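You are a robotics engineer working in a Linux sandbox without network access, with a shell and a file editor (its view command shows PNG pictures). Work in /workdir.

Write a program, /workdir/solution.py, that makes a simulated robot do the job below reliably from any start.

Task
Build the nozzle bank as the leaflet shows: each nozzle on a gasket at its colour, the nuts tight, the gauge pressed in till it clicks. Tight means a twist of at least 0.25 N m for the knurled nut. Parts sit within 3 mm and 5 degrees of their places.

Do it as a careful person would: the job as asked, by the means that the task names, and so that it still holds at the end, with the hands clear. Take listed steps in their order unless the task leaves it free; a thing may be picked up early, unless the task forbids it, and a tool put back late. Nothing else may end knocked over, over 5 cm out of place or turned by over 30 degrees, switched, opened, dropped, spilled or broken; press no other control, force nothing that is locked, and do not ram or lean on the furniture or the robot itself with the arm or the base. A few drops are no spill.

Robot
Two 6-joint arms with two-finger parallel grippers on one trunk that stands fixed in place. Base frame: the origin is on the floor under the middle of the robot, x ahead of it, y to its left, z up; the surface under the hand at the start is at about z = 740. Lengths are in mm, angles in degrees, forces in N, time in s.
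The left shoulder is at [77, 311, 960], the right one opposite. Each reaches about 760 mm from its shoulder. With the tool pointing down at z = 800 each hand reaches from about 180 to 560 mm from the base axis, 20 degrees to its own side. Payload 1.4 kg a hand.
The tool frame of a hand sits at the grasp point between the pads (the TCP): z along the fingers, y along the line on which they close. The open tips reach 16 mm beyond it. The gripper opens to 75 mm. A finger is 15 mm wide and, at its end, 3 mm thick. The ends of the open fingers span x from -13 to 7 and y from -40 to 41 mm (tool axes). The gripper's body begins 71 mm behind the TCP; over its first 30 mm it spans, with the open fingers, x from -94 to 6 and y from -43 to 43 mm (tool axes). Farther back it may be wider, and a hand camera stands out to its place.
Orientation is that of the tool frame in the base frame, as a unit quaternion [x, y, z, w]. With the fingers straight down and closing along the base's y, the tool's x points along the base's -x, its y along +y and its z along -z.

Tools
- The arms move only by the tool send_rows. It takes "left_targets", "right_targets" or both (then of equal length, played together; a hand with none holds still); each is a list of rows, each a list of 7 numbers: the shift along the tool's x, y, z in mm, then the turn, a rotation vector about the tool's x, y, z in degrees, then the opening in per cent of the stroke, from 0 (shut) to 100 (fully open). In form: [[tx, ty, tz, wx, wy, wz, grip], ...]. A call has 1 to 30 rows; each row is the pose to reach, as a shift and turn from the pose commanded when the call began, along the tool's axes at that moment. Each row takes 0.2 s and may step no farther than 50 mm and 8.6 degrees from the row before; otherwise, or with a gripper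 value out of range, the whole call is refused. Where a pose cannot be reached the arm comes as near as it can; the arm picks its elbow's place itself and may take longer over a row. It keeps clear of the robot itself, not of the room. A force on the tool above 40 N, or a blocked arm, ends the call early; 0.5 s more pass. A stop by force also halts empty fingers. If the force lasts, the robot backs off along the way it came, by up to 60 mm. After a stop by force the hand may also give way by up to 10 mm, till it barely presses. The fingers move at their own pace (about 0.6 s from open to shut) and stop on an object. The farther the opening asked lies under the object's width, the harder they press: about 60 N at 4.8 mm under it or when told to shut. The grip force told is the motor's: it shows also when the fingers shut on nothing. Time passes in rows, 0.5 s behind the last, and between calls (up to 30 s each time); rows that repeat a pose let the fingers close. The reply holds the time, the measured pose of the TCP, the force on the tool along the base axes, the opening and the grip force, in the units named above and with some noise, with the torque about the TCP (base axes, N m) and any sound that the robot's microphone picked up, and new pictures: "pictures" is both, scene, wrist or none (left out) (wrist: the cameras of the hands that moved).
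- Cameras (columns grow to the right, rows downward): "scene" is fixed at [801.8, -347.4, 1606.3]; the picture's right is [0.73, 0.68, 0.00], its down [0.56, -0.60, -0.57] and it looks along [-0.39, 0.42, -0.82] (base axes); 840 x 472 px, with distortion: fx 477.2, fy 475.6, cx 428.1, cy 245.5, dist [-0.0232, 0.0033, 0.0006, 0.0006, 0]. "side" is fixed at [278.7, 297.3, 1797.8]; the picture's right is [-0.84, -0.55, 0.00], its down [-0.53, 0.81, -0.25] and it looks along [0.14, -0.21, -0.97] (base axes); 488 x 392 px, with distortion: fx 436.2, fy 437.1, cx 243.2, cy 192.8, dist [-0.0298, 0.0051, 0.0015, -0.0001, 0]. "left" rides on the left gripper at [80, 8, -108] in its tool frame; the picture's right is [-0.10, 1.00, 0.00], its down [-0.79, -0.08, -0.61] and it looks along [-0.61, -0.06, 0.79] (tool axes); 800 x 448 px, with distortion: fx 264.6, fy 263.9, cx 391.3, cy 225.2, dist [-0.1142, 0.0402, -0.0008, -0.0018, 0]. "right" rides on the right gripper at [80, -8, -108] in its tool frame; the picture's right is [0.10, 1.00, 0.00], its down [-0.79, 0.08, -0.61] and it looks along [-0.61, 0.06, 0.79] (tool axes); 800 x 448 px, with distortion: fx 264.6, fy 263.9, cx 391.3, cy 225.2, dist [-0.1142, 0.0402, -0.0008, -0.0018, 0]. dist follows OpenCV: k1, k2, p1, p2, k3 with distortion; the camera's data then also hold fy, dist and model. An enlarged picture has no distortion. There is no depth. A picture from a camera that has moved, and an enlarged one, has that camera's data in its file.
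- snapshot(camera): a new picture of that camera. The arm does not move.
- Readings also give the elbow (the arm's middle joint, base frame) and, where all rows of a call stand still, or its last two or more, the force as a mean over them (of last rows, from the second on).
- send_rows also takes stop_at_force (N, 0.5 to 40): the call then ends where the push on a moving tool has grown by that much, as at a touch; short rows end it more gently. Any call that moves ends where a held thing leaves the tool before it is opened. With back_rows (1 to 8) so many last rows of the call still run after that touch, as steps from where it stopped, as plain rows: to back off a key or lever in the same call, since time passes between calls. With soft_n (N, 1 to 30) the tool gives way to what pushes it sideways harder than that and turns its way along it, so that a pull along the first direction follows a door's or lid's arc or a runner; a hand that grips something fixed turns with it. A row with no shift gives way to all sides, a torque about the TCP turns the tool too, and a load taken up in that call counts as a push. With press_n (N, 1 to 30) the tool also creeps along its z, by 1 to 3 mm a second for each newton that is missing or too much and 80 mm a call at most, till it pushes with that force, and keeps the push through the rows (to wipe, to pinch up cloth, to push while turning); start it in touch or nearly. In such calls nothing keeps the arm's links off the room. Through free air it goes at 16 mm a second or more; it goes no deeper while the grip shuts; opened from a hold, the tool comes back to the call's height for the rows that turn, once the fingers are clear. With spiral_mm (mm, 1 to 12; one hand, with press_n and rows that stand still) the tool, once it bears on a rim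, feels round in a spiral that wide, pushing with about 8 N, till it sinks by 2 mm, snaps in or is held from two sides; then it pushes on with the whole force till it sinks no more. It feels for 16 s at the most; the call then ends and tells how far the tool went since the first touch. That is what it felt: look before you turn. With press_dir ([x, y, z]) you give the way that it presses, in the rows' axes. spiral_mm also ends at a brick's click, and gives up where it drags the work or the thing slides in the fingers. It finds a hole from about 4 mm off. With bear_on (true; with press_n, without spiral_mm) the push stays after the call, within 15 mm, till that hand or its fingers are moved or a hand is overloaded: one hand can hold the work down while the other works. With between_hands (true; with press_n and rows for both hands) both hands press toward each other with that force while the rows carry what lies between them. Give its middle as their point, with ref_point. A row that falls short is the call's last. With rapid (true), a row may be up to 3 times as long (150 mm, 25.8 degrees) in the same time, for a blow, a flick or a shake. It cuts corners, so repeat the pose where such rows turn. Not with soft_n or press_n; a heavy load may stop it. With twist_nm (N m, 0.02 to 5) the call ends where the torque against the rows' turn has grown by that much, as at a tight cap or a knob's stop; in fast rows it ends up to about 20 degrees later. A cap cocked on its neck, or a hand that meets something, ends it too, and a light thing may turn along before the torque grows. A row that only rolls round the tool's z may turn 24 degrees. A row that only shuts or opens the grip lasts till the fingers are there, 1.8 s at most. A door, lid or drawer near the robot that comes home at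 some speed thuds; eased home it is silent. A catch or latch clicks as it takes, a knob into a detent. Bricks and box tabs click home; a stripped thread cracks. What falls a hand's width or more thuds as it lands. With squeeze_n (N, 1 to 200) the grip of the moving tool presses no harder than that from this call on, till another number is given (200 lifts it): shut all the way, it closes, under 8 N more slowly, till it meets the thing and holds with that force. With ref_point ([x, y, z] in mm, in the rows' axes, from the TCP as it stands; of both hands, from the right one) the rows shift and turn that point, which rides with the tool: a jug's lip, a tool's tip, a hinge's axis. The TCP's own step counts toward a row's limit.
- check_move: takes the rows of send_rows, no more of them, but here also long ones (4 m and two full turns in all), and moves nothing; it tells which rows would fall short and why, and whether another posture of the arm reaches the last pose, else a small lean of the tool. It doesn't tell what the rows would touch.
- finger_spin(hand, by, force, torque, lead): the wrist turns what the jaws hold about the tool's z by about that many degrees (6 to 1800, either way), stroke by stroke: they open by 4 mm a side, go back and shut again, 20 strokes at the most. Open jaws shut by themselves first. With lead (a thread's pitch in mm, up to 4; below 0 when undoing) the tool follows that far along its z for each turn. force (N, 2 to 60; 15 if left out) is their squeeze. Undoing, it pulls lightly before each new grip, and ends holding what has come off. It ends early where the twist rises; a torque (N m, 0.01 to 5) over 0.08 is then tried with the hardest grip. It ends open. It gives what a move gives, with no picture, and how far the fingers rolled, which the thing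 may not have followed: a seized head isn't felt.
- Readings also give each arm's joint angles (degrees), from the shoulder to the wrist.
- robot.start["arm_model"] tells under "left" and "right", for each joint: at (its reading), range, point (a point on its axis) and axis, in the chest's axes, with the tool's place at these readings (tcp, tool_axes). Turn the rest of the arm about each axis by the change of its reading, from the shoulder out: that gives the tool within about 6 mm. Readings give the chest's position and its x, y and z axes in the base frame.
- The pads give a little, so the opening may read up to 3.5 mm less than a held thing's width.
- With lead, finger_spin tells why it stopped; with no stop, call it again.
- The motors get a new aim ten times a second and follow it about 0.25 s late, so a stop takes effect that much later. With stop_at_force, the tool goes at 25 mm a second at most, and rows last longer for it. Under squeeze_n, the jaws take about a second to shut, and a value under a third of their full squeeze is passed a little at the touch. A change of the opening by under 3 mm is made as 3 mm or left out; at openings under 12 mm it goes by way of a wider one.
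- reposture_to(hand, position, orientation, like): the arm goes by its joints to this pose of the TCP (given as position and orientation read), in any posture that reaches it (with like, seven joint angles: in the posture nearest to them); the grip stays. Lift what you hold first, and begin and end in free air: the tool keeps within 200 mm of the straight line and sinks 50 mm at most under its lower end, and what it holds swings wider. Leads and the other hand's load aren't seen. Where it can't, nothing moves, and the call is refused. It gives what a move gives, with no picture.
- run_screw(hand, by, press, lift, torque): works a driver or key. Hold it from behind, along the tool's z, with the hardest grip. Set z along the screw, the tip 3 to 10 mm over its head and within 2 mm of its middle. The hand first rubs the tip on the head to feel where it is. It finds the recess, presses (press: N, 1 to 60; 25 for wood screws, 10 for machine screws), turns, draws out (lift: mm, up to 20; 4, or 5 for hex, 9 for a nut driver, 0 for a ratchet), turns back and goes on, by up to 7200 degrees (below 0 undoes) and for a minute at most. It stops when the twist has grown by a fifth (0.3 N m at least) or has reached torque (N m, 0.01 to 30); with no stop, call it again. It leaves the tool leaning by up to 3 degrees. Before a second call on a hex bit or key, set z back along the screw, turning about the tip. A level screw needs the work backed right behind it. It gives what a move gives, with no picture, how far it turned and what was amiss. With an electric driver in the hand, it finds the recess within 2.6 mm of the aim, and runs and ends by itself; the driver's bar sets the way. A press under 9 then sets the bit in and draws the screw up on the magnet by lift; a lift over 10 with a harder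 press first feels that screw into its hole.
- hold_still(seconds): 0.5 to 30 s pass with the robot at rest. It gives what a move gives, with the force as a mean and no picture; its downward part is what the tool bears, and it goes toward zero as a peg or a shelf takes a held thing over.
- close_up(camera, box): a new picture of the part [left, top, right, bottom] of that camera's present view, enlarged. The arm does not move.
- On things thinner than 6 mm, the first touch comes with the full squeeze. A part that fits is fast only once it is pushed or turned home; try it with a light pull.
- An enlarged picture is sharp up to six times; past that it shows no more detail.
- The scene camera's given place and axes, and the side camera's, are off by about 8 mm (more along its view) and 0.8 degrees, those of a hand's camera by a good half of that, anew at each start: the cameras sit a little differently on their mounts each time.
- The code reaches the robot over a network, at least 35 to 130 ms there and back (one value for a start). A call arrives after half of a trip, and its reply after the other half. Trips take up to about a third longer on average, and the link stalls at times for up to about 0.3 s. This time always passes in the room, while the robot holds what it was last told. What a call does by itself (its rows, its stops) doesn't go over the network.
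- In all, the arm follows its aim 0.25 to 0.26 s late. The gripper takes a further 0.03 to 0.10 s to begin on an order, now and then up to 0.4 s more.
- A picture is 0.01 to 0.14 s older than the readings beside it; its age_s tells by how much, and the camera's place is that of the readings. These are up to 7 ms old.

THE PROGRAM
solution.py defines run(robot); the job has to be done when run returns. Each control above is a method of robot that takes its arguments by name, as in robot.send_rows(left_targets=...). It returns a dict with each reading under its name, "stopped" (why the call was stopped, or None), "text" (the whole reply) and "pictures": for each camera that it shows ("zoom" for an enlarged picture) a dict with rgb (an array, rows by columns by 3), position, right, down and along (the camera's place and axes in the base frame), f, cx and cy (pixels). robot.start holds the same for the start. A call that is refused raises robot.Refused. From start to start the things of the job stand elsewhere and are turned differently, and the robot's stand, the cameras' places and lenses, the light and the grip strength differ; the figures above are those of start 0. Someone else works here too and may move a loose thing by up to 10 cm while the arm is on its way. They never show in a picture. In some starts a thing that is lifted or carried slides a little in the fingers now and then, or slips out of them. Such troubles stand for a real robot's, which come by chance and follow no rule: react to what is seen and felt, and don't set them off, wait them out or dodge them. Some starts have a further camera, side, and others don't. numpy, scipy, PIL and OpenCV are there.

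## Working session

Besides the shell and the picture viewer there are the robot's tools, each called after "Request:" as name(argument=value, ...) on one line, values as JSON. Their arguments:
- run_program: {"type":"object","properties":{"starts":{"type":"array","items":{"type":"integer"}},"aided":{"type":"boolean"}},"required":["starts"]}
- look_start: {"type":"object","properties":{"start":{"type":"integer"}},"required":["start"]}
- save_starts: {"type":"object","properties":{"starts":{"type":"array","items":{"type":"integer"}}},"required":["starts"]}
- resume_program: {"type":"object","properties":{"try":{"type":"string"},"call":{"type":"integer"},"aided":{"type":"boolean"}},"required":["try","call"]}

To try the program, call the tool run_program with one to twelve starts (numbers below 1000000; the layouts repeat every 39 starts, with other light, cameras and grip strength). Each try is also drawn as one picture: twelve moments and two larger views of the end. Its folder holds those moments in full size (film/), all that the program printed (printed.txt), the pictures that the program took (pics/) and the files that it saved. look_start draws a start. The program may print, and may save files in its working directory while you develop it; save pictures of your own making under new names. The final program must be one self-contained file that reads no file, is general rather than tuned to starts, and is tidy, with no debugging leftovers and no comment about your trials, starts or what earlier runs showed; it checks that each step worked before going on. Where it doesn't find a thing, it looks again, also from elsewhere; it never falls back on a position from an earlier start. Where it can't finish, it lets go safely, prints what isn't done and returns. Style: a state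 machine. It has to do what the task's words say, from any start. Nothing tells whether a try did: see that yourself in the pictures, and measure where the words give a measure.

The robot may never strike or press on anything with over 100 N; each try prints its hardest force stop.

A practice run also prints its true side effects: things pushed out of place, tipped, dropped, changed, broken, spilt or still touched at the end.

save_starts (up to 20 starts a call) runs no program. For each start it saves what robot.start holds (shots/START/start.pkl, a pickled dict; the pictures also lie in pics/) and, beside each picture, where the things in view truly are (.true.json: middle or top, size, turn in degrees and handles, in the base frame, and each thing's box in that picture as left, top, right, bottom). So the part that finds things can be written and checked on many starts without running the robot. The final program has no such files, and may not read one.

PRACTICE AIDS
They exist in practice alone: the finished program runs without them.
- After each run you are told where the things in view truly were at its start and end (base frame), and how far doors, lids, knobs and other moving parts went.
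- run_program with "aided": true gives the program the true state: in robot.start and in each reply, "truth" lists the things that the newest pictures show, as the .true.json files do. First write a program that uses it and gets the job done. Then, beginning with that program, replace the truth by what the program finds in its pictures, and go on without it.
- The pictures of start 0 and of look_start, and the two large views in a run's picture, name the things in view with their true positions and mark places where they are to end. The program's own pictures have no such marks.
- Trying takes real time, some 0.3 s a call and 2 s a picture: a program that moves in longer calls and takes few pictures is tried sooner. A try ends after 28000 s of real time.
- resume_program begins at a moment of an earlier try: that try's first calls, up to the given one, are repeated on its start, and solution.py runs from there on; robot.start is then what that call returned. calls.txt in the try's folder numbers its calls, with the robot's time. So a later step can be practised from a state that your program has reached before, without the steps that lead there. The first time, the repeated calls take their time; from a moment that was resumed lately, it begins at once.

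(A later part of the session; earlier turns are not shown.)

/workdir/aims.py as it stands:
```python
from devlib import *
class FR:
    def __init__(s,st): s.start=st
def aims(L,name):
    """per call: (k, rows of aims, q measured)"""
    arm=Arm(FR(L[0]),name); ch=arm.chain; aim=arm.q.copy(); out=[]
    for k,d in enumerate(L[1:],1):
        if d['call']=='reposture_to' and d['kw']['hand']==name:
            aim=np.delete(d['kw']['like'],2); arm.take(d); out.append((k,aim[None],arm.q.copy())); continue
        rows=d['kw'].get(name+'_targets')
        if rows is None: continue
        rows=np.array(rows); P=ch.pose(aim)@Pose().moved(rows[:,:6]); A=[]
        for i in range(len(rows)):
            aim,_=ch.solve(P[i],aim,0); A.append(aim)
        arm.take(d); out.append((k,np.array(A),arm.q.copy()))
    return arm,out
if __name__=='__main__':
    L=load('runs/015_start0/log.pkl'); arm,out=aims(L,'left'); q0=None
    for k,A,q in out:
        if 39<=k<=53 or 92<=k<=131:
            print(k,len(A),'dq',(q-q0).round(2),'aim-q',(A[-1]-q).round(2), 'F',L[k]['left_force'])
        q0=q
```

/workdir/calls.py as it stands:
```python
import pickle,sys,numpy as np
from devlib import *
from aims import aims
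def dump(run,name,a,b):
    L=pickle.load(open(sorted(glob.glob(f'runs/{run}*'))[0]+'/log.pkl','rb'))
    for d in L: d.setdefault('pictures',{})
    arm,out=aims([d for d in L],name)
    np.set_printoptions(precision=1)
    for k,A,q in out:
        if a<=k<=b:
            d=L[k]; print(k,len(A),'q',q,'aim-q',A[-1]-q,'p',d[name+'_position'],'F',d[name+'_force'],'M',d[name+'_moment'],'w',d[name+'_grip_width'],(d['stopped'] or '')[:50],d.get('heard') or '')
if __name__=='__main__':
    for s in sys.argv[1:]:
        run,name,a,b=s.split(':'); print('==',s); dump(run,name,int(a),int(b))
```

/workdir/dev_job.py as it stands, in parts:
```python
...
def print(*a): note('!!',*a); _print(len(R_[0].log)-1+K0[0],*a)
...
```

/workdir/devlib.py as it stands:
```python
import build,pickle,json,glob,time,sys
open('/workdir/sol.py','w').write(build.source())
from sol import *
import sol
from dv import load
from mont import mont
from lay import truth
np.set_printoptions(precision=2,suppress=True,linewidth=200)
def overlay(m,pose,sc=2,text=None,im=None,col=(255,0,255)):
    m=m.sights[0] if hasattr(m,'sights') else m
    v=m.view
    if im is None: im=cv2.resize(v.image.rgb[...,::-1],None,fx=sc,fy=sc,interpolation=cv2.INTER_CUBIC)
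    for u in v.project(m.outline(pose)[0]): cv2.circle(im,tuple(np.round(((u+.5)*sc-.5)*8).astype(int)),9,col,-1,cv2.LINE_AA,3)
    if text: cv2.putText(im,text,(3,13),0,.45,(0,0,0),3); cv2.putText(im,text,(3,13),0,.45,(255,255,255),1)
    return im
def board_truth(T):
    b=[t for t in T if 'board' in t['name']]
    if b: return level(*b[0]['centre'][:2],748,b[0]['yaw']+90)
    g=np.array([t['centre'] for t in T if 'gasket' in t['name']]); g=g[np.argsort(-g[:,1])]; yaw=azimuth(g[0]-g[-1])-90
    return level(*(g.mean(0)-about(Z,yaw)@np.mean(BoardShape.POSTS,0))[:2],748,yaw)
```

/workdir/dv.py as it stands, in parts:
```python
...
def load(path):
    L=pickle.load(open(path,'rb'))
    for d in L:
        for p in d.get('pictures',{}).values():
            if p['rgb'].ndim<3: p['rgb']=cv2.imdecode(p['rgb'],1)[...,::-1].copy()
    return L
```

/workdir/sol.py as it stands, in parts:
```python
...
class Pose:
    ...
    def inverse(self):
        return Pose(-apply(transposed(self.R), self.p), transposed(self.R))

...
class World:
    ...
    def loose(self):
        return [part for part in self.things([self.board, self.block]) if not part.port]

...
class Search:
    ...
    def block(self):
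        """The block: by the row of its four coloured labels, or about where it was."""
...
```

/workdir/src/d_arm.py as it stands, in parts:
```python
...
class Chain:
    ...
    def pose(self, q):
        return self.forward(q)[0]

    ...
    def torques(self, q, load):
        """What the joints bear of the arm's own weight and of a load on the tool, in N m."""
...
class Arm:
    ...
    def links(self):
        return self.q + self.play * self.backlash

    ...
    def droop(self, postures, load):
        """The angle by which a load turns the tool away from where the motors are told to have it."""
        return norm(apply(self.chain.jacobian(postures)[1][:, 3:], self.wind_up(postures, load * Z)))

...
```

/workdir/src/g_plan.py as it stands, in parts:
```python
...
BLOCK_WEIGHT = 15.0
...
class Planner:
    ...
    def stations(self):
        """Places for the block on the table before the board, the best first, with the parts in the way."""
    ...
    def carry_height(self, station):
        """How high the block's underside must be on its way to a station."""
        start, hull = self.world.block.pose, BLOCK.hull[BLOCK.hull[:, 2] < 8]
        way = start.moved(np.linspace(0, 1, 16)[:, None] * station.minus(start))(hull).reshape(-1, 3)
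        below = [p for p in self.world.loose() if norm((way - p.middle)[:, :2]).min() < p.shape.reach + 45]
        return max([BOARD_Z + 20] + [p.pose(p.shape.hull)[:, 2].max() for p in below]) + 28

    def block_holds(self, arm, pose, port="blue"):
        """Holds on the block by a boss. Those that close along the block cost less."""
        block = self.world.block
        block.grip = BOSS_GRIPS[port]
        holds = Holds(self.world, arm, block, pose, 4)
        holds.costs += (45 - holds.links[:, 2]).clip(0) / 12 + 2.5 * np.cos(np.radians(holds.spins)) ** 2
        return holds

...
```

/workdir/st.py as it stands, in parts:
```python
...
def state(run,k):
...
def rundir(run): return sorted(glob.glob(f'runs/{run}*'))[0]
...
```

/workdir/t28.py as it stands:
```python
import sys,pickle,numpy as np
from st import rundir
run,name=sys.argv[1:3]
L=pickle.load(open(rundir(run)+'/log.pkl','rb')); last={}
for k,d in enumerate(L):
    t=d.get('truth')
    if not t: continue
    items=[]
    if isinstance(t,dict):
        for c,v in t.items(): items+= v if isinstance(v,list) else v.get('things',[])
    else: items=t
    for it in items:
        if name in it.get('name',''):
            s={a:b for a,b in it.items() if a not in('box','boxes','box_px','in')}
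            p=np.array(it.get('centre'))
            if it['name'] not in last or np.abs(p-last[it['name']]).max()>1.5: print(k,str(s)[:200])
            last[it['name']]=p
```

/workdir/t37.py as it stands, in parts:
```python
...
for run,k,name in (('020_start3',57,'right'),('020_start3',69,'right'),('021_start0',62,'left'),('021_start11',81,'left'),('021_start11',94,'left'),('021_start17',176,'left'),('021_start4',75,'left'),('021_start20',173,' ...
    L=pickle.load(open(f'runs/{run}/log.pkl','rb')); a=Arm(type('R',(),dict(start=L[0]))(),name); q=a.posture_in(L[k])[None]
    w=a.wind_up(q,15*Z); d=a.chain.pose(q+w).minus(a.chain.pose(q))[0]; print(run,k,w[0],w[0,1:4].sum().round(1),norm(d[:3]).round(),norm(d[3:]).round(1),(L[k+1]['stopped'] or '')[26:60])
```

```bash
cd /workdir; cat n.sh mk.sh dev_job.py dev_rec.py; cat st.py; ls runs | tail -12
```

```text
#!/bin/bash
# n.sh RUN a b : notes between calls
awk -v a=$2 -v b=$3 '$1>=a && $1<=b' runs/$1/notes.txt | grep -v "${4:-settle}" | cut -c1-150
#!/bin/bash
# mk.sh            dev build
# mk.sh RUN CALL   dev build that resumes
cd /workdir; python3 build.py dev_rec.py dev_job.py
if [ -n "$1" ]; then python3 -c "
import glob,base64
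f='runs/$1/state_$2.pkl'
open('solution.py','a').write('\nimport base64\nRESUME=($2,base64.b64decode(%r))\n'%base64.b64encode(open(f,'rb').read()))"; fi
python3 -c "import ast;ast.parse(open('/workdir/solution.py').read())"
# ---- development hooks
import traceback
def _wrap(cls,name,after=None,before=None):
    f=getattr(cls,name)
    def g(s,*a,**k):
        if before: before(s,*a,**k)
        r=f(s,*a,**k)
        if after: after(s,r,*a,**k)
        return r
    g.__name__=name; setattr(cls,name,g)
R_=[None]; NOTES=[]
def note(*a):
    t=' '.join(str(x) for x in a); NOTES.append(f"{len(R_[0].log)-1+K0[0]} {t}"); open('notes.txt','a').write(NOTES[-1]+'\n')
def keep(**k): R_[0].log.append(dict(call='keep',**k)) if 0 else R_[0].log[-1].setdefault('keep',[]).append(k)
NAMES={BLOCK:'block',NUT:'nut',GASKET:'gasket',GAUGE:'gauge',BEAM:'beam',STOCKED_BOARD:'board',**{v:k for k,v in NOZZLES.items()}}
def _cov(cs): return [(NAMES.get(sh) or 2*sh.half,p.p,p.R) for sh,p in cs]
def _view(v):
    d=dict(focal=v.focal,centre=v.centre,dist=v.distortion,cam=(v.camera.p,v.camera.R),covers=_cov(v.covers),rgb=cv2.imencode('.png',v.image.rgb)[1] if v.image.size[0]!=800 else None,size=v.image.size)
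    if hasattr(v,'whole'): d['whole']=_view(v.whole)
    return d
def _find(s,r,guesses,spread,*a,**k):
    n=NAMES.get(s.sights[0].shape)
    if QUIET[0] or r.pose is None: return
    note('  fit',n,f'{r.score:.2f} {r.shown:.2f}',r.pose.minus(guesses[0]))
    keep(shape=n,pose=(r.pose.p,r.pose.R),guess=(guesses[0].p,guesses[0].R),score=r.score,spread=spread,sights=[(_view(x.view),_cov(x.covers)) for x in s.sights])
QUIET=[0]
_wrap(Matcher,'find',_find)
def _q(v):
    def f(*a,**k): QUIET[0]=v
    return f
_wrap(Search,'parts',_q(0),_q(1)); _wrap(Hand,'calibrate',_q(0),_q(1))
_wrap(Arm,'settle',lambda s,r,g,*a,**k: note('  settle',g.minus(s.tool)))
_wrap(Arm,'set_opening',lambda s,r,o,**k: note('  shut',s.opening,s.reply[s.name+'_finger_force']) if o==0 else 0)
_wrap(Hand,'stroke',lambda s,r,nut,ends,sq,lim: note('  stroke',sq,round(r[0],1),r[1],R_[0].peak,s.arm.tool(GRIPS[NUT].pad)-nut.pose(GRIPS[NUT].point)))
_wrap(Hand,'sits',lambda s,r,p,v: note('  sits',p.name,p.port,r,p.fast))
_wrap(Hand,'press',lambda s,r: note('  press',r,s.height_on_block()))
_wrap(Hand,'lift_block',lambda s,r,h: note('  lifted',h,(s.arm.tool@s.arm.held.in_hand).p,round((s.arm.tool@s.arm.held.in_hand).tilt,1),s.arm.q,s.arm.load))
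_wrap(Hand,'insert',lambda s,r,seat,like: note('  insert',seat.port,r,(seat.pose(s.world.block).inverse()@s.arm.tool@s.arm.held.in_hand).p))
_wrap(Hand,'height_on_block',lambda s,r: note('  height',round(r,1)))
_wrap(Hand,'reach_round',lambda s,r,t,tool: note('  round',s.arm.name,t.name,round(180-tool.tilt),s.arm.tool.inverse()(t.pose(t.grip.point))-t.grip.pad))
for _n in ('survey','inspect','slide_block','fetch_block','pick','set_down','fit','tighten','recover','finish'):
    _wrap(Job,_n,None,lambda s,_n=_n: note(_n.upper(),getattr(getattr(s,'part',0),'name','') if _n!='survey' else ''))
_wrap(Job,'survey',lambda s,r: note('  missing',[p.name for p in s.world.parts if p.pose is None],[len(a.sightings) for a in s.arms]))
_wrap(Hand,'leave_block',lambda s,r: note('  left block',s.world.block.pose.p,round(s.world.block.pose.yaw)))
_wrap(Job,'take_block',lambda s,r: note('  to',s.station.p,round(s.station.yaw)))
MOST_IN_A_ROW,MOST_SETBACKS=4,9
ARMF=('mount','errors','sightings','friction','trim','play','grip','load','q','aim','opening')
def _pk(v): return ('P',np.array(v.p),np.array(v.R)) if isinstance(v,Pose) else v
def _un(v): return Pose(v[1],v[2]) if isinstance(v,tuple) and len(v)==3 and isinstance(v[0],str) else v
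def _things(w): return [w.board,w.block,*w.fixtures,*w.parts]
def _save(job):
    st=dict(start={k:ST0[0][k] for k in ('arm_model','chest position')},arms=[{f:_pk(getattr(a,f)) for f in ARMF} for a in job.arms],
            things=[{k:_pk(v) for k,v in vars(t).items() if k not in ('shape','grip')} for t in _things(job.world)],parked=[h.parked for h in job.hands])
    pickle.dump(st,open(f'state_{len(R_[0].log)-1+K0[0]}.pkl','wb'))
_wrap(Job,'choose',None,_save)
ST0=[None]; K0=[0]
def _resume(robot):
    st=pickle.loads(RESUME[1]); K0[0]=RESUME[0]; robot.start={**robot.start,**st['start']}; ST0[0]=robot.start
    job=Job(robot)
    for a,d in zip(job.arms,st['arms']):
        for f,v in d.items(): setattr(a,f,_un(v))
    def begin():
        job.set_up(_un(st['things'][0]['pose']))
        for t,d in zip(_things(job.world),st['things']):
            for f,v in d.items(): setattr(t,f,_un(v))
        for h,p in zip(job.hands,st['parked']): h.parked=p
        job.hand=job.hands[0]; job.surveys=1
        return job.choose
    job.find_bench=begin
    return job
_print=print
def print(*a): note('!!',*a); _print(len(R_[0].log)-1+K0[0],*a)
def run(robot):
    robot=R_[0]=Recorder(robot)
    ST0[0]=robot.start
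    try: (_resume(robot) if 'RESUME' in globals() else Job(robot)).run()
    except Exception: _print(traceback.format_exc()[-1200:])
    finally: robot.save(); open('notes.txt','w').write('\n'.join(NOTES))
# ---- development recorder
import pickle, time
np.set_printoptions(precision=1,suppress=True,linewidth=220)
class Recorder:
    def __init__(s,robot):
        s._f=open('log.tmp','wb'); s._n=0; s._r=robot; s.start=robot.start; s.Refused=robot.Refused; s.log=[]; s.truth=robot.start.get('truth'); s._add('start',{},robot.start)
    def _add(s,name,kw,r):
        d={a:b for a,b in r.items() if a!='pictures'}
        d['pictures']={c:{a:(cv2.imencode('.png',b[...,::-1])[1] if a=='rgb' else b) for a,b in p.items()} for c,p in r.get('pictures',{}).items()}
        d['call']=name; d['kw']=kw; s._flush(); s.log.append(d)
        if r.get('truth'): s.truth=r['truth']
    def __getattr__(s,name):
        def call(**kw):
            try: r=getattr(s._r,name)(**kw)
            except s.Refused as e: s.log.append(dict(call=name,kw=kw,refused=str(e))); raise
            s._add(name,kw,r); s.ms=(getattr(s,'ms',[]) if 'ms' in vars(s) else [])[-6:]+[max((r.get(a+'_moment',[0]*3)[2] for a in ('left','right')),key=abs)]; s.peak=s.ms[:-2]; return r
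        return call
    def _flush(s):
        while s._n<len(s.log): pickle.dump(s.log[s._n],s._f); s.log[s._n]=None; s._n+=1
    def save(s):
        import os
        s._flush(); s._f.close(); f=open('log.tmp','rb'); pickle.dump([pickle.load(f) for _ in range(s._n)],open('log.pkl','wb')); os.remove('log.tmp')
from devlib import *
class FR:
    def __init__(s,st): s.start=st
    class Refused(Exception): pass
def _un(v): return Pose(v[1],v[2]) if isinstance(v,tuple) and len(v)==3 and isinstance(v[0],str) else v
def state(run,k):
    st=pickle.load(open(sorted(glob.glob(f'runs/{run}*/state_{k}.pkl'))[0],'rb'))
    s0=pickle.load(open('shots/0/start.pkl','rb')); job=Job(FR({**s0,**st['start']}))
    for a,d in zip(job.arms,st['arms']):
        for f,v in d.items(): setattr(a,f,_un(v))
    job.set_up(_un(st['things'][0]['pose'])); w=job.world
    for t,d in zip([w.board,w.block,*w.fixtures,*w.parts],st['things']):
        for f,v in d.items(): setattr(t,f,_un(v))
    return job
def rundir(run): return sorted(glob.glob(f'runs/{run}*'))[0]
def views(job,L,a,b):
    out=[]
    for d in L[a:b+1]:
        if 'left_position' not in d: continue
        for arm in job.arms:
            arm.take(d)
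            if arm.name in d['pictures']: arm.shot=Shot(d['pictures'][arm.name],arm.q,arm.play,arm.opening); out.append(arm.view_of(arm.shot))
    return out
021_start2
021_start20
021_start4
022_start13
023_start11
023_start13
023_start15
023_start28
023_start3
023_start4
023_start7
023_start9
```

```bash
cd /workdir; ./n.sh 023_start15 0 200 NOTHING; cat > q.py <<'E'
import sys
from st import *
L=pickle.load(open(rundir(sys.argv[1])+'/log.pkl','rb'))
for k in map(int,sys.argv[2:]):
    print(k,L[k]['call'],L[k].get('text','')[:700].replace('\n',' | '))
E
python3 q.py 023_start15 69 89 100 152; python3 q.py 023_start7 1101
```

```text
0   fit board 0.93 1.00 [ 0.7 -5.   5.1  0.2  0.1  0.8]
0 SURVEY 
38   fit beam 0.66 0.62 [-9.7 -0.7 -1.   0.  -0.   0.2]
38   fit block 0.47 1.00 [17.9  0.9  1.4 -0.  -0.   0.1]
38   fit block 0.47 1.00 [18.4  1.   1.5  0.1 -1.   0.1]
38   missing [] [9, 9]
38 SLIDE_BLOCK 
41   fit block 0.58 1.00 [-0.8 -0.6 -1.5 -0.  -0.1  0.1]
42   settle [-0.5  0.  -1.4  0.1  0.4  0.1]
43   round left block 32 [-0.3 -0.1  2.6]
44   shut 31.5 51.4
44   to [570.6 218.9 749.4] -89
48   fit block 0.64 1.00 [ 1.  -4.1  0.7  0.1 -0.1  8.5]
48   left block [582.9 192.6 748.7] -83
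48 SLIDE_BLOCK 
50   fit block 0.59 1.00 [ 0.4 -1.1 -0.2 -0.1 -0.1  0.1]
55   settle [-0.  -0.7 -1.1  0.1  0.2 -0.2]
56   round left block 20 [-1.4  0.3  1.6]
57   shut 31.5 51.5
57   to [572.9 232.6 748.7] -86
61   fit block 0.60 1.00 [-0.5 -4.   1.4  0.1 -0.1  3.7]
61   left block [581.1 199.5 749.4] -84
61 SLIDE_BLOCK 
63   fit block 0.59 1.00 [-0.4 -1.2 -1.1 -0.1 -0.1  0.1]
65   settle [-0.7 -0.4 -1.4  0.1  0.1 -0.1]
66   round left block 20 [0.8 1.1 1.1]
67   shut 31.5 50.6
67   to [571.1 219.5 749.4] -89
69 !! Setback: the left arm was stopped: out of reach
69 RECOVER 
71 SLIDE_BLOCK 
73   fit block 0.59 1.00 [ 0.2 -3.8  0.2 -0.1 -0.1  4.2]
76   settle [-0.8 -0.8 -0.7 -0.1  0.2 -0.1]
77   round left block 20 [1.2 1.2 1.2]
78   shut 31.4 51.2
78   to [570.3 222.5 748. ] -88
82   fit block 0.60 1.00 [-1.5 -3.4  1.4  0.  -0.1  1. ]
82   left block [580.6 199.2 749.4] -84
82 SLIDE_BLOCK 
84   fit block 0.59 1.00 [-0.4 -0.5 -1.  -0.  -0.1 -0. ]
85   settle [-0.2 -0.6  0.8  0.  -0.1 -0. ]
86   round left block 20 [0.5 1.  1.3]
87   shut 31.5 50.9
87   to [570.6 219.2 749.4] -89
89 !! Setback: the left arm was stopped: out of reach
89 RECOVER 
91 SLIDE_BLOCK 
93   fit block 0.60 1.00 [-0.3 -3.2  0.4 -0.1 -0.1  3.5]
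96   settle [ 1.  -0.8 -0.   0.1  0.2 -0.1]
97   round left block 20 [-1.5  0.7  1.7]
98   shut 31.5 50.8
98   to [570.6 221.7 748. ] -88
100 !! Setback: the left arm was stopped: out of reach
100 RECOVER 
102 SURVEY 
139   fit beam 0.63 0.56 [-8.3 -0.5  1.3 -0.  -0.   0.2]
139   fit block 0.63 1.00 [17.7 -2.6  1.8 -0.1 -0.   0.3]
139   fit block 0.64 1.00 [18.5 -2.5  1.9  0.  -1.3  0.2]
139   fit block 0.60 1.00 [-0.2 -3.8  1.5 -0.1 -0.   1.2]
139   fit block 0.60 1.00 [ 0.5 -3.8  1.6 -0.1 -1.   1.1]
139   missing [] [9, 9]
139 SLIDE_BLOCK 
142   fit block 0.58 1.00 [-0.7  0.7 -1.6  0.1 -0.1 -0. ]
145   settle [ 0.5 -0.9  1.3  0.1  0.4 -0.1]
148   settle [-0.4 -0.7 -1.9  0.2  0.5 -0.1]
149   round left block 20 [-0.6  0.3  1.6]
150   shut 31.5 51.0
150   to [571.4 218.4 749.8] -89
152 !! Setback: the left arm was stopped: out of reach
152 RECOVER 
154 FINISH 
155 !! Not done: put on the gasket at the yellow port; put on the gasket at the blue port; put on the gasket at the green port; put on the gasket at t
69 send_rows time_s: 168.7 | left_position: [595.5, 200.4, 805.1] | left_orientation: [-0.031, 0.979, -0.027, 0.199] | left_force: [2.2, -0.9, 1.0] | left_mean force: [2.0, -0.86, 0.32] | left_moment: [0.05, -0.01, 0.04] | left_grip_width: 45.4 | left_finger_force: 0.1 | left_joint angles: [10.0, 58.0, 0.0, 58.7, 40.2, 91.6, 13.3] | left_elbow: [300.0, 257.9, 1099.9] | left hand out of reach, approached as far as the arm can: row 1 (row 1: the arm can't take that pose from this posture; short by 0.0 mm and 3.0 degrees) | right_position: [276.5, -476.9, 982.4] | right_orientation: [0.301, 0.954, -0.015, 0.008] | right_force: [0.6, -0.4, -0.5] | right_mean force: [1.01, -0.73, -0.53] | right_moment: [-0.04, -0.09, -0.05] | right_grip_wid
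89 send_rows time_s: 216.4 | left_position: [593.0, 199.3, 804.9] | left_orientation: [-0.034, 0.98, -0.027, 0.195] | left_force: [1.6, -0.9, 0.7] | left_mean force: [2.62, -0.77, 0.18] | left_moment: [0.01, 0.06, 0.02] | left_grip_width: 45.6 | left_finger_force: 0.0 | left_joint angles: [10.1, 57.8, 0.0, 59.1, 40.4, 91.6, 13.8] | left_elbow: [299.9, 256.9, 1101.1] | left hand out of reach, approached as far as the arm can: row 1 (row 1: the arm can't take that pose from this posture; short by 0.0 mm and 3.0 degrees) | right_position: [276.2, -477.1, 983.2] | right_orientation: [0.3, 0.954, -0.015, 0.009] | right_force: [0.4, 0.3, 0.0] | right_mean force: [0.27, -0.52, -0.21] | right_moment: [-0.02, -0.04, 0.0] | right_grip_width: 35.
100 send_rows time_s: 242.3 | left_position: [591.9, 199.2, 804.8] | left_orientation: [-0.024, 0.98, -0.026, 0.196] | left_force: [-2.9, 0.1, -0.5] | left_mean force: [-2.37, 0.16, 0.23] | left_moment: [-0.03, -0.03, 0.04] | left_grip_width: 45.6 | left_finger_force: 0.1 | left_joint angles: [10.2, 57.4, 0.0, 60.0, 39.9, 91.6, 12.8] | left_elbow: [299.1, 257.0, 1102.1] | left hand out of reach, approached as far as the arm can: row 1 (row 1: the arm can't take that pose from this posture; short by 0.0 mm and 3.0 degrees) | right_position: [275.9, -477.2, 983.4] | right_orientation: [0.3, 0.954, -0.015, 0.009] | right_force: [0.3, -0.4, -0.3] | right_mean force: [0.5, -0.43, -0.28] | right_moment: [-0.03, -0.05, -0.04] | right_grip_widt
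152 send_rows time_s: 357.7 | left_position: [592.3, 200.5, 805.0] | left_orientation: [-0.04, 0.98, -0.026, 0.195] | left_force: [1.5, -0.7, -0.2] | left_mean force: [1.89, -0.53, 0.11] | left_moment: [-0.02, 0.01, 0.03] | left_grip_width: 45.8 | left_finger_force: 0.1 | left_joint angles: [10.0, 57.7, 0.0, 59.2, 40.5, 91.8, 14.3] | left_elbow: [298.9, 258.1, 1101.0] | left hand out of reach, approached as far as the arm can: row 1 (row 1: the arm can't take that pose from this posture; short by 0.0 mm and 3.0 degrees) | right_position: [275.3, -475.2, 980.6] | right_orientation: [0.299, 0.954, -0.012, 0.003] | right_force: [0.5, -0.1, -1.8] | right_mean force: [1.17, -0.14, -1.0] | right_moment: [0.02, -0.11, -0.04] | right_grip_width
1101 send_rows time_s: 2269.2 | left_position: [269.3, 443.8, 979.6] | left_orientation: [-0.283, 0.958, -0.017, -0.029] | left_force: [0.7, 0.1, -1.0] | left_moment: [0.03, -0.01, 0.03] | left_grip_width: 53.8 | left_finger_force: 0.0 | left_joint angles: [-34.7, 8.9, 0.0, 95.8, 79.0, 89.2, -1.8] | left_elbow: [110.1, 335.0, 1221.0] | right_position: [337.3, 163.7, 816.7] | right_orientation: [0.064, 0.949, -0.046, 0.306] | right_force: [-2.5, -8.3, 12.8] | right_moment: [0.15, -0.09, -0.04] | right_grip_width: 39.5 | right_finger_force: 56.6 | right_joint angles: [65.7, 67.7, 0.0, 38.3, 65.5, 125.1, 70.7] | right_elbow: [168.9, -59.1, 1060.2] | right hand out of reach, approached as far as the arm can: row 5 (row 5: the arm would meet th
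```

```bash
cd /workdir; python3 t28.py 023_start15 block | head -30; ls runs/023_start15 runs/023_start15/film; python3 calls.py 023_start15:left:44:48;  python3 calls.py 023_start15:left:67:71
```

```text
0 {'name': 'manifold block', 'centre': [634.0, 116.0, 778.0], 'size': [347.0, 64.0, 60.0], 'yaw': -80.0, 'tilt': 0, 'foot_top_z': [748.0, 808.0]}
45 {'name': 'manifold block', 'centre': [597.0, 169.0, 778.0], 'size': [347.0, 64.0, 60.0], 'yaw': -83.0, 'tilt': 0, 'foot_top_z': [748.0, 808.0]}
58 {'name': 'manifold block', 'centre': [594.0, 176.0, 778.0], 'size': [347.0, 64.0, 60.0], 'yaw': -84.0, 'tilt': 0, 'foot_top_z': [748.0, 808.0]}
runs/023_start15:
calls.txt
film
film.png
log.pkl
notes.txt
pics
printed.txt
solution.py
state_139.pkl
state_38.pkl
state_48.pkl
state_61.pkl
state_71.pkl
state_82.pkl
state_91.pkl

runs/023_start15/film:
00_0s.png
01_16s.png
02_37s.png
03_48s.png
04_97s.png
05_127s.png
06_156s.png
07_192s.png
08_228s.png
09_254s.png
10_299s.png
11_364s.png
== 023_start15:left:44:48
44 3 q [ 17.4  64.8  47.8  37.6 102.4  25.6] aim-q [-0.3  0.8 -0.1  0.4 -0.7 -0.3] p [631.3, 138.9, 805.0] F [-2.8, 0.6, 1.2] M [0.26, 0.14, 0.14] w 31.5  
45 30 q [10.7 47.1 82.6 15.2 91.7 10.1] aim-q [-1.8 -0.6  0.8  2.8  1.9 -0.1] p [593.0, 196.7, 807.6] F [6.5, -5.8, -1.5] M [0.39, 0.03, -0.03] w 31.4  
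46 3 q [10.  47.1 82.7 15.9 91.5 10.1] aim-q [-1.1 -0.6  0.8  2.1  2.2 -0.1] p [591.3, 203.1, 806.3] F [6.6, -3.6, -1.9] M [0.1, 0.02, -0.06] w 45.8  
47 9 q [10.4 38.9 88.7 18.5 91.5 10.5] aim-q [ 0.1 -1.3  0.8  0.7  0.5  0.1] p [565.3, 203.1, 839.7] F [6.1, -0.9, -0.3] M [-0.07, -0.08, -0.04] w 45.2  
48 1 q [10.4 38.9 88.7 18.7 91.5 10.5] aim-q [ 0.1 -1.4  0.8  0.5  0.5  0.1] p [564.9, 203.2, 839.6] F [5.3, -0.6, -1.6] M [-0.04, -0.11, -0.07] w 45.2  
== 023_start15:left:67:71
67 3 q [10.7 61.7 51.4 46.5 94.3 17.7] aim-q [ 0.1  0.9 -0.2 -0.6 -0.2 -0.2] p [596.4, 197.7, 803.5] F [-6.5, 0.2, 1.1] M [0.06, 0.13, 0.01] w 31.5  
68 16 q [ 9.8 58.1 58.7 40.4 91.8 13. ] aim-q [-1.3 -0.2  0.5  2.2  0.  -2.7] p [595.0, 202.4, 804.7] F [1.6, -3.9, -1.5] M [0.28, 0.03, 0.36] w 31.5  
69 3 q [10.  58.  58.7 40.2 91.6 13.3] aim-q [-1.4 -0.1  0.4  2.4  0.2 -3. ] p [595.5, 200.4, 805.1] F [2.2, -0.9, 1.0] M [0.05, -0.01, 0.04] w 45.4  
70 9 q [ 8.7 52.8 64.8 40.1 90.4 12.3] aim-q [ 0.   2.  -6.6  6.6  1.5 -1.8] p [579.3, 212.1, 820.6] F [2.9, -0.6, -3.1] M [-0.13, -0.06, 0.0] w 45.4  
71 1 q [ 8.8 52.9 64.7 40.2 90.2 12.3] aim-q [ 0.1  0.4 -0.6  0.3  0.5  0.1] p [578.8, 210.6, 820.1] F [-7.3, 2.2, -0.2] M [0.04, -0.03, -0.01] w 45.4  
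```

```bash
cd /workdir; cat > t40.py <<'E'
from st import *
job=state('023_start15',61); w=job.world; P=job.planner
print('board',w.board.pose.p,w.board.pose.yaw,'block',w.block.pose.p,w.block.pose.yaw)
for p in w.loose(): print(p.name,p.middle,round(p.pose.tilt))
st=P.stations(); print(len(st))
station=st[0][0]; block=w.block; height=P.carry_height(station); move=station@block.pose.inverse()
for arm in job.arms:
    holds=P.block_holds(arm,block.pose); print(arm.name,len(holds))
    if len(holds):
        tq=arm.chain.torques(holds.links,BLOCK_WEIGHT)[:,1]; dr=arm.droop(holds.links,BLOCK_WEIGHT)
        for k in range(len(holds)): print(holds.leans[k],holds.spins[k],round(tq[k],1),round(dr[k],1),holds.links[k],round(holds.costs[k],1))
E
python3 t40.py | head -80
```

```text
board [564.72  15.   748.  ] 0.8005231368938738 block [581.07 199.46 749.39] -83.61169290044351
gasket [443.76 181.38 759.  ] 0
gasket [ 447.68 -101.99  759.  ] 0
gasket [447.25 -40.11 759.  ] 0
gasket [444.72 119.11 759.  ] 0
yellow nozzle [502.51 249.22 769.  ] 0
blue nozzle [458.4  418.49 752.36] 97
green nozzle [370.03 215.78 752.36] 97
red nozzle [501.17 319.53 769.  ] 0
nut [ 574.11 -298.89  758.5 ] 0
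nut [ 323.8  -224.89  750.5 ] 0
nut [ 521.36 -237.83  758.5 ] 0
nut [ 451.15 -311.17  758.5 ] 0
gauge [ 345.05 -150.48  767.  ] 0
25
left 117
0.0 320.0 20.8 10.8 [  14.4    69.23   37.17   71.88   88.81 -107.77] 3.7
16.0 20.0 21.2 10.1 [  9.67  71.61  31.26  66.38  76.03 -51.46] 4.0
16.0 30.0 21.2 10.4 [  9.73  69.91  34.72  62.61  77.83 -41.36] 3.4
16.0 40.0 21.2 10.6 [  9.8   68.76  37.1   59.75  79.95 -31.38] 2.8
16.0 50.0 21.2 10.8 [  9.86  68.01  38.64  57.72  82.31 -21.51] 2.2
16.0 60.0 21.2 10.9 [  9.92  67.62  39.47  56.49  84.84 -11.74] 1.7
16.0 70.0 21.2 11.0 [ 9.98 67.55 39.63 56.04 87.47 -2.02] 1.4
16.0 80.0 21.2 11.0 [10.03 67.79 39.15 56.38 90.12  7.68] 1.2
16.0 90.0 21.3 10.9 [10.07 68.35 38.   57.51 92.71 17.4 ] 1.2
16.0 100.0 21.3 10.8 [10.11 69.27 36.12 59.46 95.17 27.17] 1.5
16.0 110.0 21.3 10.6 [10.13 70.63 33.34 62.28 97.42 37.03] 1.9
16.0 120.0 21.4 10.4 [10.14 72.61 29.31 66.11 99.41 47.  ] 2.6
20.0 10.0 21.1 10.6 [  8.4   69.01  36.53  64.46  70.88 -62.42] 3.9
20.0 20.0 21.0 11.1 [  8.58  66.14  42.32  58.54  72.65 -51.96] 3.2
20.0 30.0 20.9 11.6 [  8.8   64.08  46.51  53.82  74.93 -41.66] 2.7
20.0 40.0 20.9 12.0 [  9.05  62.6   49.54  50.15  77.61 -31.54] 2.3
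20.0 50.0 20.8 12.3 [  9.32  61.6   51.6   47.49  80.62 -21.58] 1.8
20.0 60.0 20.8 12.5 [  9.61  61.02  52.81  45.82  83.86 -11.76] 1.4
20.0 70.0 20.8 12.6 [ 9.9  60.84 53.22 45.15 87.23 -2.01] 1.1
20.0 80.0 20.9 12.6 [10.19 61.02 52.84 45.46 90.62  7.71] 0.9
20.0 90.0 20.9 12.5 [10.46 61.6  51.66 46.76 93.94 17.46] 0.8
20.0 100.0 20.9 12.3 [10.72 62.58 49.64 49.05 97.08 27.3 ] 0.9
20.0 110.0 21.0 11.9 [10.94 64.02 46.7  52.36 99.96 37.26] 1.1
20.0 120.0 21.1 11.5 [ 11.12  66.02  42.63  56.73 102.48  47.38] 1.6
20.0 130.0 21.2 11.0 [ 11.27  68.79  37.04  62.3  104.55  57.66] 2.5
20.0 140.0 21.3 10.5 [ 11.36  72.96  28.61  69.66 106.12  68.08] 4.0
24.0 0.0 21.1 10.5 [  6.98  70.59  33.68  68.39  65.68 -73.98] 4.5
24.0 10.0 20.9 11.3 [  7.18  65.72  43.43  59.4   67.1  -63.08] 3.5
24.0 20.0 20.8 12.1 [  7.47  62.38  50.14  52.3   69.22 -52.34] 3.2
24.0 30.0 20.7 12.7 [  7.84  59.94  55.11  46.56  71.96 -41.83] 2.8
24.0 40.0 20.6 13.3 [  8.27  58.16  58.75  42.07  75.22 -31.58] 2.4
24.0 50.0 20.5 13.7 [  8.76  56.95  61.27  38.81  78.9  -21.55] 2.0
24.0 60.0 20.5 14.0 [  9.28  56.22  62.78  36.74  82.86 -11.71] 1.6
24.0 70.0 20.5 14.1 [ 9.82 55.96 63.35 35.87 86.98 -1.99] 1.3
24.0 80.0 20.5 14.1 [10.36 56.13 62.99 36.2  91.13  7.7 ] 1.0
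24.0 90.0 20.5 14.0 [10.87 56.76 61.7  37.71 95.2  17.44] 1.0
24.0 100.0 20.6 13.7 [11.35 57.85 59.44 40.42 99.05 27.31] 1.0
24.0 110.0 20.7 13.2 [ 11.78  59.47  56.11  44.35 102.56  37.36] 1.3
24.0 120.0 20.8 12.6 [ 12.13  61.71  51.55  49.51 105.62  47.64] 1.6
24.0 130.0 21.0 11.9 [ 12.41  64.75  45.41  56.01 108.11  58.15] 2.0
24.0 140.0 21.1 11.1 [ 12.6   69.03  36.8   64.19 109.97  68.86] 3.1
28.0 0.0 21.0 11.0 [  5.68  68.71  37.95  65.49  61.68 -74.93] 4.2
28.0 10.0 20.7 12.0 [  5.95  63.26  48.85  55.08  63.27 -63.65] 3.6
28.0 20.0 20.5 13.0 [  6.34  59.46  56.5   46.73  65.72 -52.6 ] 3.3
28.0 30.0 20.4 13.9 [  6.86  56.66  62.2   39.96  68.93 -41.87] 3.0
28.0 40.0 20.3 14.6 [  7.47  54.63  66.41  34.65  72.79 -31.48] 2.6
28.0 50.0 20.2 15.1 [  8.18  53.23  69.34  30.79  77.13 -21.42] 2.2
28.0 60.0 20.1 15.5 [  8.94  52.39  71.12  28.34  81.83 -11.6 ] 1.8
28.0 70.0 20.1 15.6 [ 9.73 52.06 71.82 27.29 86.73 -1.95] 1.4
28.0 80.0 20.1 15.6 [10.53 52.23 71.47 27.64 91.66  7.67] 1.2
28.0 90.0 20.2 15.4 [11.3  52.9  70.05 29.38 96.49 17.35] 1.1
28.0 100.0 20.3 15.0 [ 12.01  54.11  67.53  32.52 101.05  27.21] 1.2
28.0 110.0 20.4 14.4 [ 12.64  55.9   63.81  37.08 105.21  37.33] 1.4
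28.0 120.0 20.6 13.7 [ 13.16  58.38  58.72  43.09 108.81  47.77] 1.8
28.0 130.0 20.8 12.8 [ 13.57  61.74  51.91  50.62 111.73  58.53] 2.2
28.0 140.0 21.0 11.7 [ 13.85  66.39  42.57  59.96 113.86  69.57] 2.8
32.0 0.0 20.9 11.5 [  4.4   67.41  41.27  63.11  57.66 -75.87] 4.1
32.0 10.0 20.6 12.7 [  4.71  61.35  53.39  51.18  59.41 -64.15] 3.7
32.0 20.0 20.3 13.9 [  5.2   57.11  61.96  41.53  62.18 -52.73] 3.5
32.0 30.0 20.1 14.9 [  5.86  53.99  68.36  33.69  65.86 -41.74] 3.2
32.0 40.0 20.0 15.8 [  6.66  51.73  73.09  27.56  70.31 -31.24] 2.8
32.0 50.0 19.8 16.4 [  7.58  50.18  76.39  23.11  75.35 -21.16] 2.3
32.0 60.0 19.8 16.9 [  8.59  49.24  78.41  20.29  80.79 -11.42] 1.9
32.0 70.0 19.8 17.1 [ 9.65 48.86 79.23 19.08 86.47 -1.89] 1.6Exception ignored on flushing sys.stdout:
BrokenPipeError: [Errno 32] Broken pipe
```

View /workdir/runs/023_start15/film/07_192s.png

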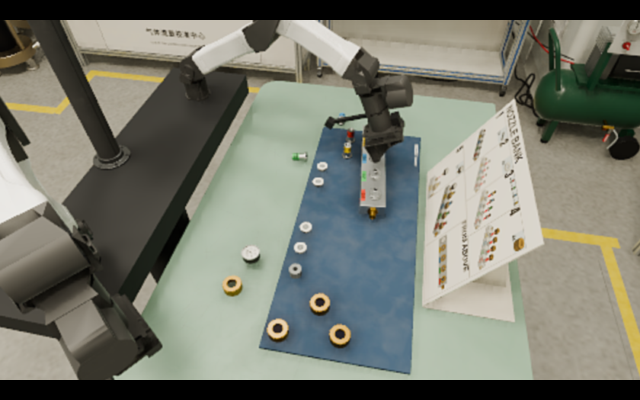

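```bash
cd /workdir; timeout 500 python3 t35.py 2>&1 | tail -50 | cut -c1-200; cat t21.py
```

```text
020_start10 97 left lean 24 reach 518 T [19.5  9.9  1.6] cmd [-92.7  19.9 -94.8  -4.9 -14.7   3.1] dz 23.1 dq [-0.9 -3.7  4.1] F [-6.9, 2.7, -17.3]  | next dz 59 [5.5, -2.5, -18.2] 
020_start3/ 57 right lean 36 reach 528 T [18.9 10.4  2.6] cmd [-137.8   -7.9  -83.6    2.   -19.6   -5.8] dz 1.7 dq [-0.4 -1.6  5.8] F [-1.8, -0.5, -4.3] and): the arm was blocked; the com | next dz 1
020_start3/ 69 right lean 24 reach 517 T [19.3 10.1  1.9] cmd [-101.3   -1.3  -94.9    0.2  -16.5   -1.7] dz 19.3 dq [-0.9 -3.2  4.7] F [1.0, 0.7, -19.2]  | next dz 60 [1.8, 0.7, -19.1] 
021_start0/ 62 left lean 28 reach 531 T [19.8 10.2  2. ] cmd [-106.1    9.9  -92.2   -3.   -16.3    2.8] dz 16.1 dq [-0.5 -3.2  4.6] F [-0.6, -0.5, -19.1]  | next dz 56 [1.1, -0.1, -19.5] 
021_start1/ 46 left lean 16 reach 505 T [19.4  9.6  1.1] cmd [-66.8 -17.2 -93.9   4.5 -11.6  -0.7] dz 21.9 dq [-0.9 -3.4  3.9] F [-8.2, 4.1, -18.2]  | next dz 60 [1.2, -0.5, -18.4] 
021_start11 81 left lean 28 reach 534 T [19.5 10.4  2.3] cmd [-122.7  -14.7  -93.6    2.4  -19.3   -1. ] dz 2.0 dq [ 0.  -1.4  3.9] F [-2.7, 0.6, -3.1] nd): the arm was blocked; the comm | next dz 2 [
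021_start11 94 left lean 28 reach 528 T [19.3 10.4  2.3] cmd [-122.4  -14.4  -91.7    2.7  -18.7   -1.3] dz 145.5 dq [-9.4 -8.  -2.4] F [-0.5, -0.4, 0.1] nd): the held thing left the tool; | next dz 1
021_start13 46 left lean 8 reach 473 T [18.8  8.9  0.4] cmd [-35.6 -16.4 -91.1   5.2  -7.9  -0.6] dz 17.8 dq [-0.7 -2.8  3.6] F [8.4, -2.9, -18.1]  | next dz 55 [2.3, -1.2, -18.4] 
021_start17 176 left lean 28 reach 528 T [19.9 10.   1.5] cmd [-85.3  30.5 -95.3  -7.9 -12.    4.6] dz 18.2 dq [-0.5 -3.6  4.7] F [6.7, 0.2, -19.1]  | next dz 47 [1.6, 0.0, -18.0] 
021_start2/ 68 right lean 16 reach 491 T [19.   9.3  1. ] cmd [-62.8  23.  -97.8  -6.8 -10.4   2.4] dz 23.0 dq [-0.8 -4.   5.5] F [5.6, 2.3, -19.1]  | next dz 48 [1.0, -0.4, -19.3] 
021_start20 173 left lean 28 reach 528 T [19.8 10.   1.7] cmd [-91.1  34.5 -91.1  -7.7 -12.8   5.2] dz 17.5 dq [-0.4 -3.4  4.1] F [11.3, -2.5, -20.2]  | next dz 50 [0.1, -0.2, -18.7] 
021_start4/ 75 left lean 28 reach 522 T [19.6 10.   1.7] cmd [-99.   -4.2 -99.6   1.7 -16.1  -2.5] dz 23.5 dq [-1.5 -2.9  4.9] F [0.6, -0.8, -18.8]  | next dz 63 [-0.9, 0.0, -19.6] 
023_start11 80 left lean 24 reach 531 T [19.7 10.3  2. ] cmd [-109.7  -13.2  -98.8    2.7  -17.8   -1.1] dz 22.6 dq [-1.3 -2.7  3.1] F [1.6, 0.3, -18.9]  | next dz 70 [3.3, -0.9, -19.7] 
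023_start13 47 left lean 8 reach 476 T [18.8  9.   0.5] cmd [-37.6 -15.8 -91.7   5.3  -8.2  -0.7] dz 16.5 dq [-0.8 -2.4  3.4] F [1.1, -0.8, -18.5]  | next dz 59 [2.5, -1.5, -18.8] 
023_start28 138 left lean 24 reach 522 T [19.8  9.9  1.5] cmd [-83.1  17.9 -97.1  -4.9 -13.4   2.8] dz 19.4 dq [-0.8 -3.2  4.4] F [0.5, 0.6, -18.6]  | next dz 63 [1.2, -0.6, -18.6] 
023_start3/ 56 right lean 24 reach 531 T [19.9 10.2  1.8] cmd [-101.3    1.8  -94.4   -0.   -16.6   -2.4] dz 19.9 dq [-0.7 -3.4  4.5] F [0.2, -0.3, -18.4]  | next dz 55 [0.6, 0.1, -19.1] 
023_start4/ 70 left lean 32 reach 519 T [19.2 10.   2. ] cmd [-111.5   -4.6  -93.2    1.5  -17.1   -2.5] dz 20.2 dq [-1.7 -2.1  4.6] F [1.6, -0.1, -19.5]  | next dz 61 [0.0, -0.3, -19.5] 
023_start7/ 96 right lean 36 reach 519 T [19.4  9.8  1.6] cmd [-97.5 -23.  -84.3   5.8 -12.6  -6.6] dz 20.8 dq [-1.3 -2.7  4.9] F [10.1, 1.6, -18.4]  | next dz 52 [-2.2, -0.9, -19.7] 
023_start7/ 146 left lean 4 reach 390 T [15.6  7.5 -0.3] cmd [  0.3 -16.9 -80.7   6.6   0.7   0.3] dz 21.6 dq [-1.2 -2.8  6.7] F [5.1, -3.6, -19.0]  | next dz 60 [-0.3, 0.2, -18.5] 
023_start9/ 105 left lean 36 reach 535 T [19.9 10.1  1.8] cmd [-109.4   23.6  -89.9   -5.6  -14.2    7.8] dz 19.0 dq [-0.6 -3.5  4.8] F [0.4, 0.5, -18.2]  | next dz 51 [1.3, -0.1, -18.5] 
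from t9 import *
for s in map(int,sys.argv[1:]):
    W,A=world(s); j=Job.__new__(Job); j.world=W; j.arms=A; j.planner=Planner(W,A); out=[]; t0=time.time()
    for n in range(6):
        try: st=j.plan_block().__name__
        except Lost: out.append('LOST'); break
        t=j.transfer
        if st=='pick': out.append(f'move {j.part.name} {desc(t)}'); stage(W,j.part,t); continue
        q=t.arm.solve(t.take)[0]
        out.append(f"{st} {t.port} {desc(t)} tau {t.arm.chain.torques(q,15)[1]:.1f} el {q[2]:.0f} by {j.station.minus(W.block.pose)[[0,1,5]].round()}"); W.block.pose=j.station
        if st=='fetch_block': break
    print(s,' | '.join(out),f'{time.time()-t0:.0f}s',flush=True)
```

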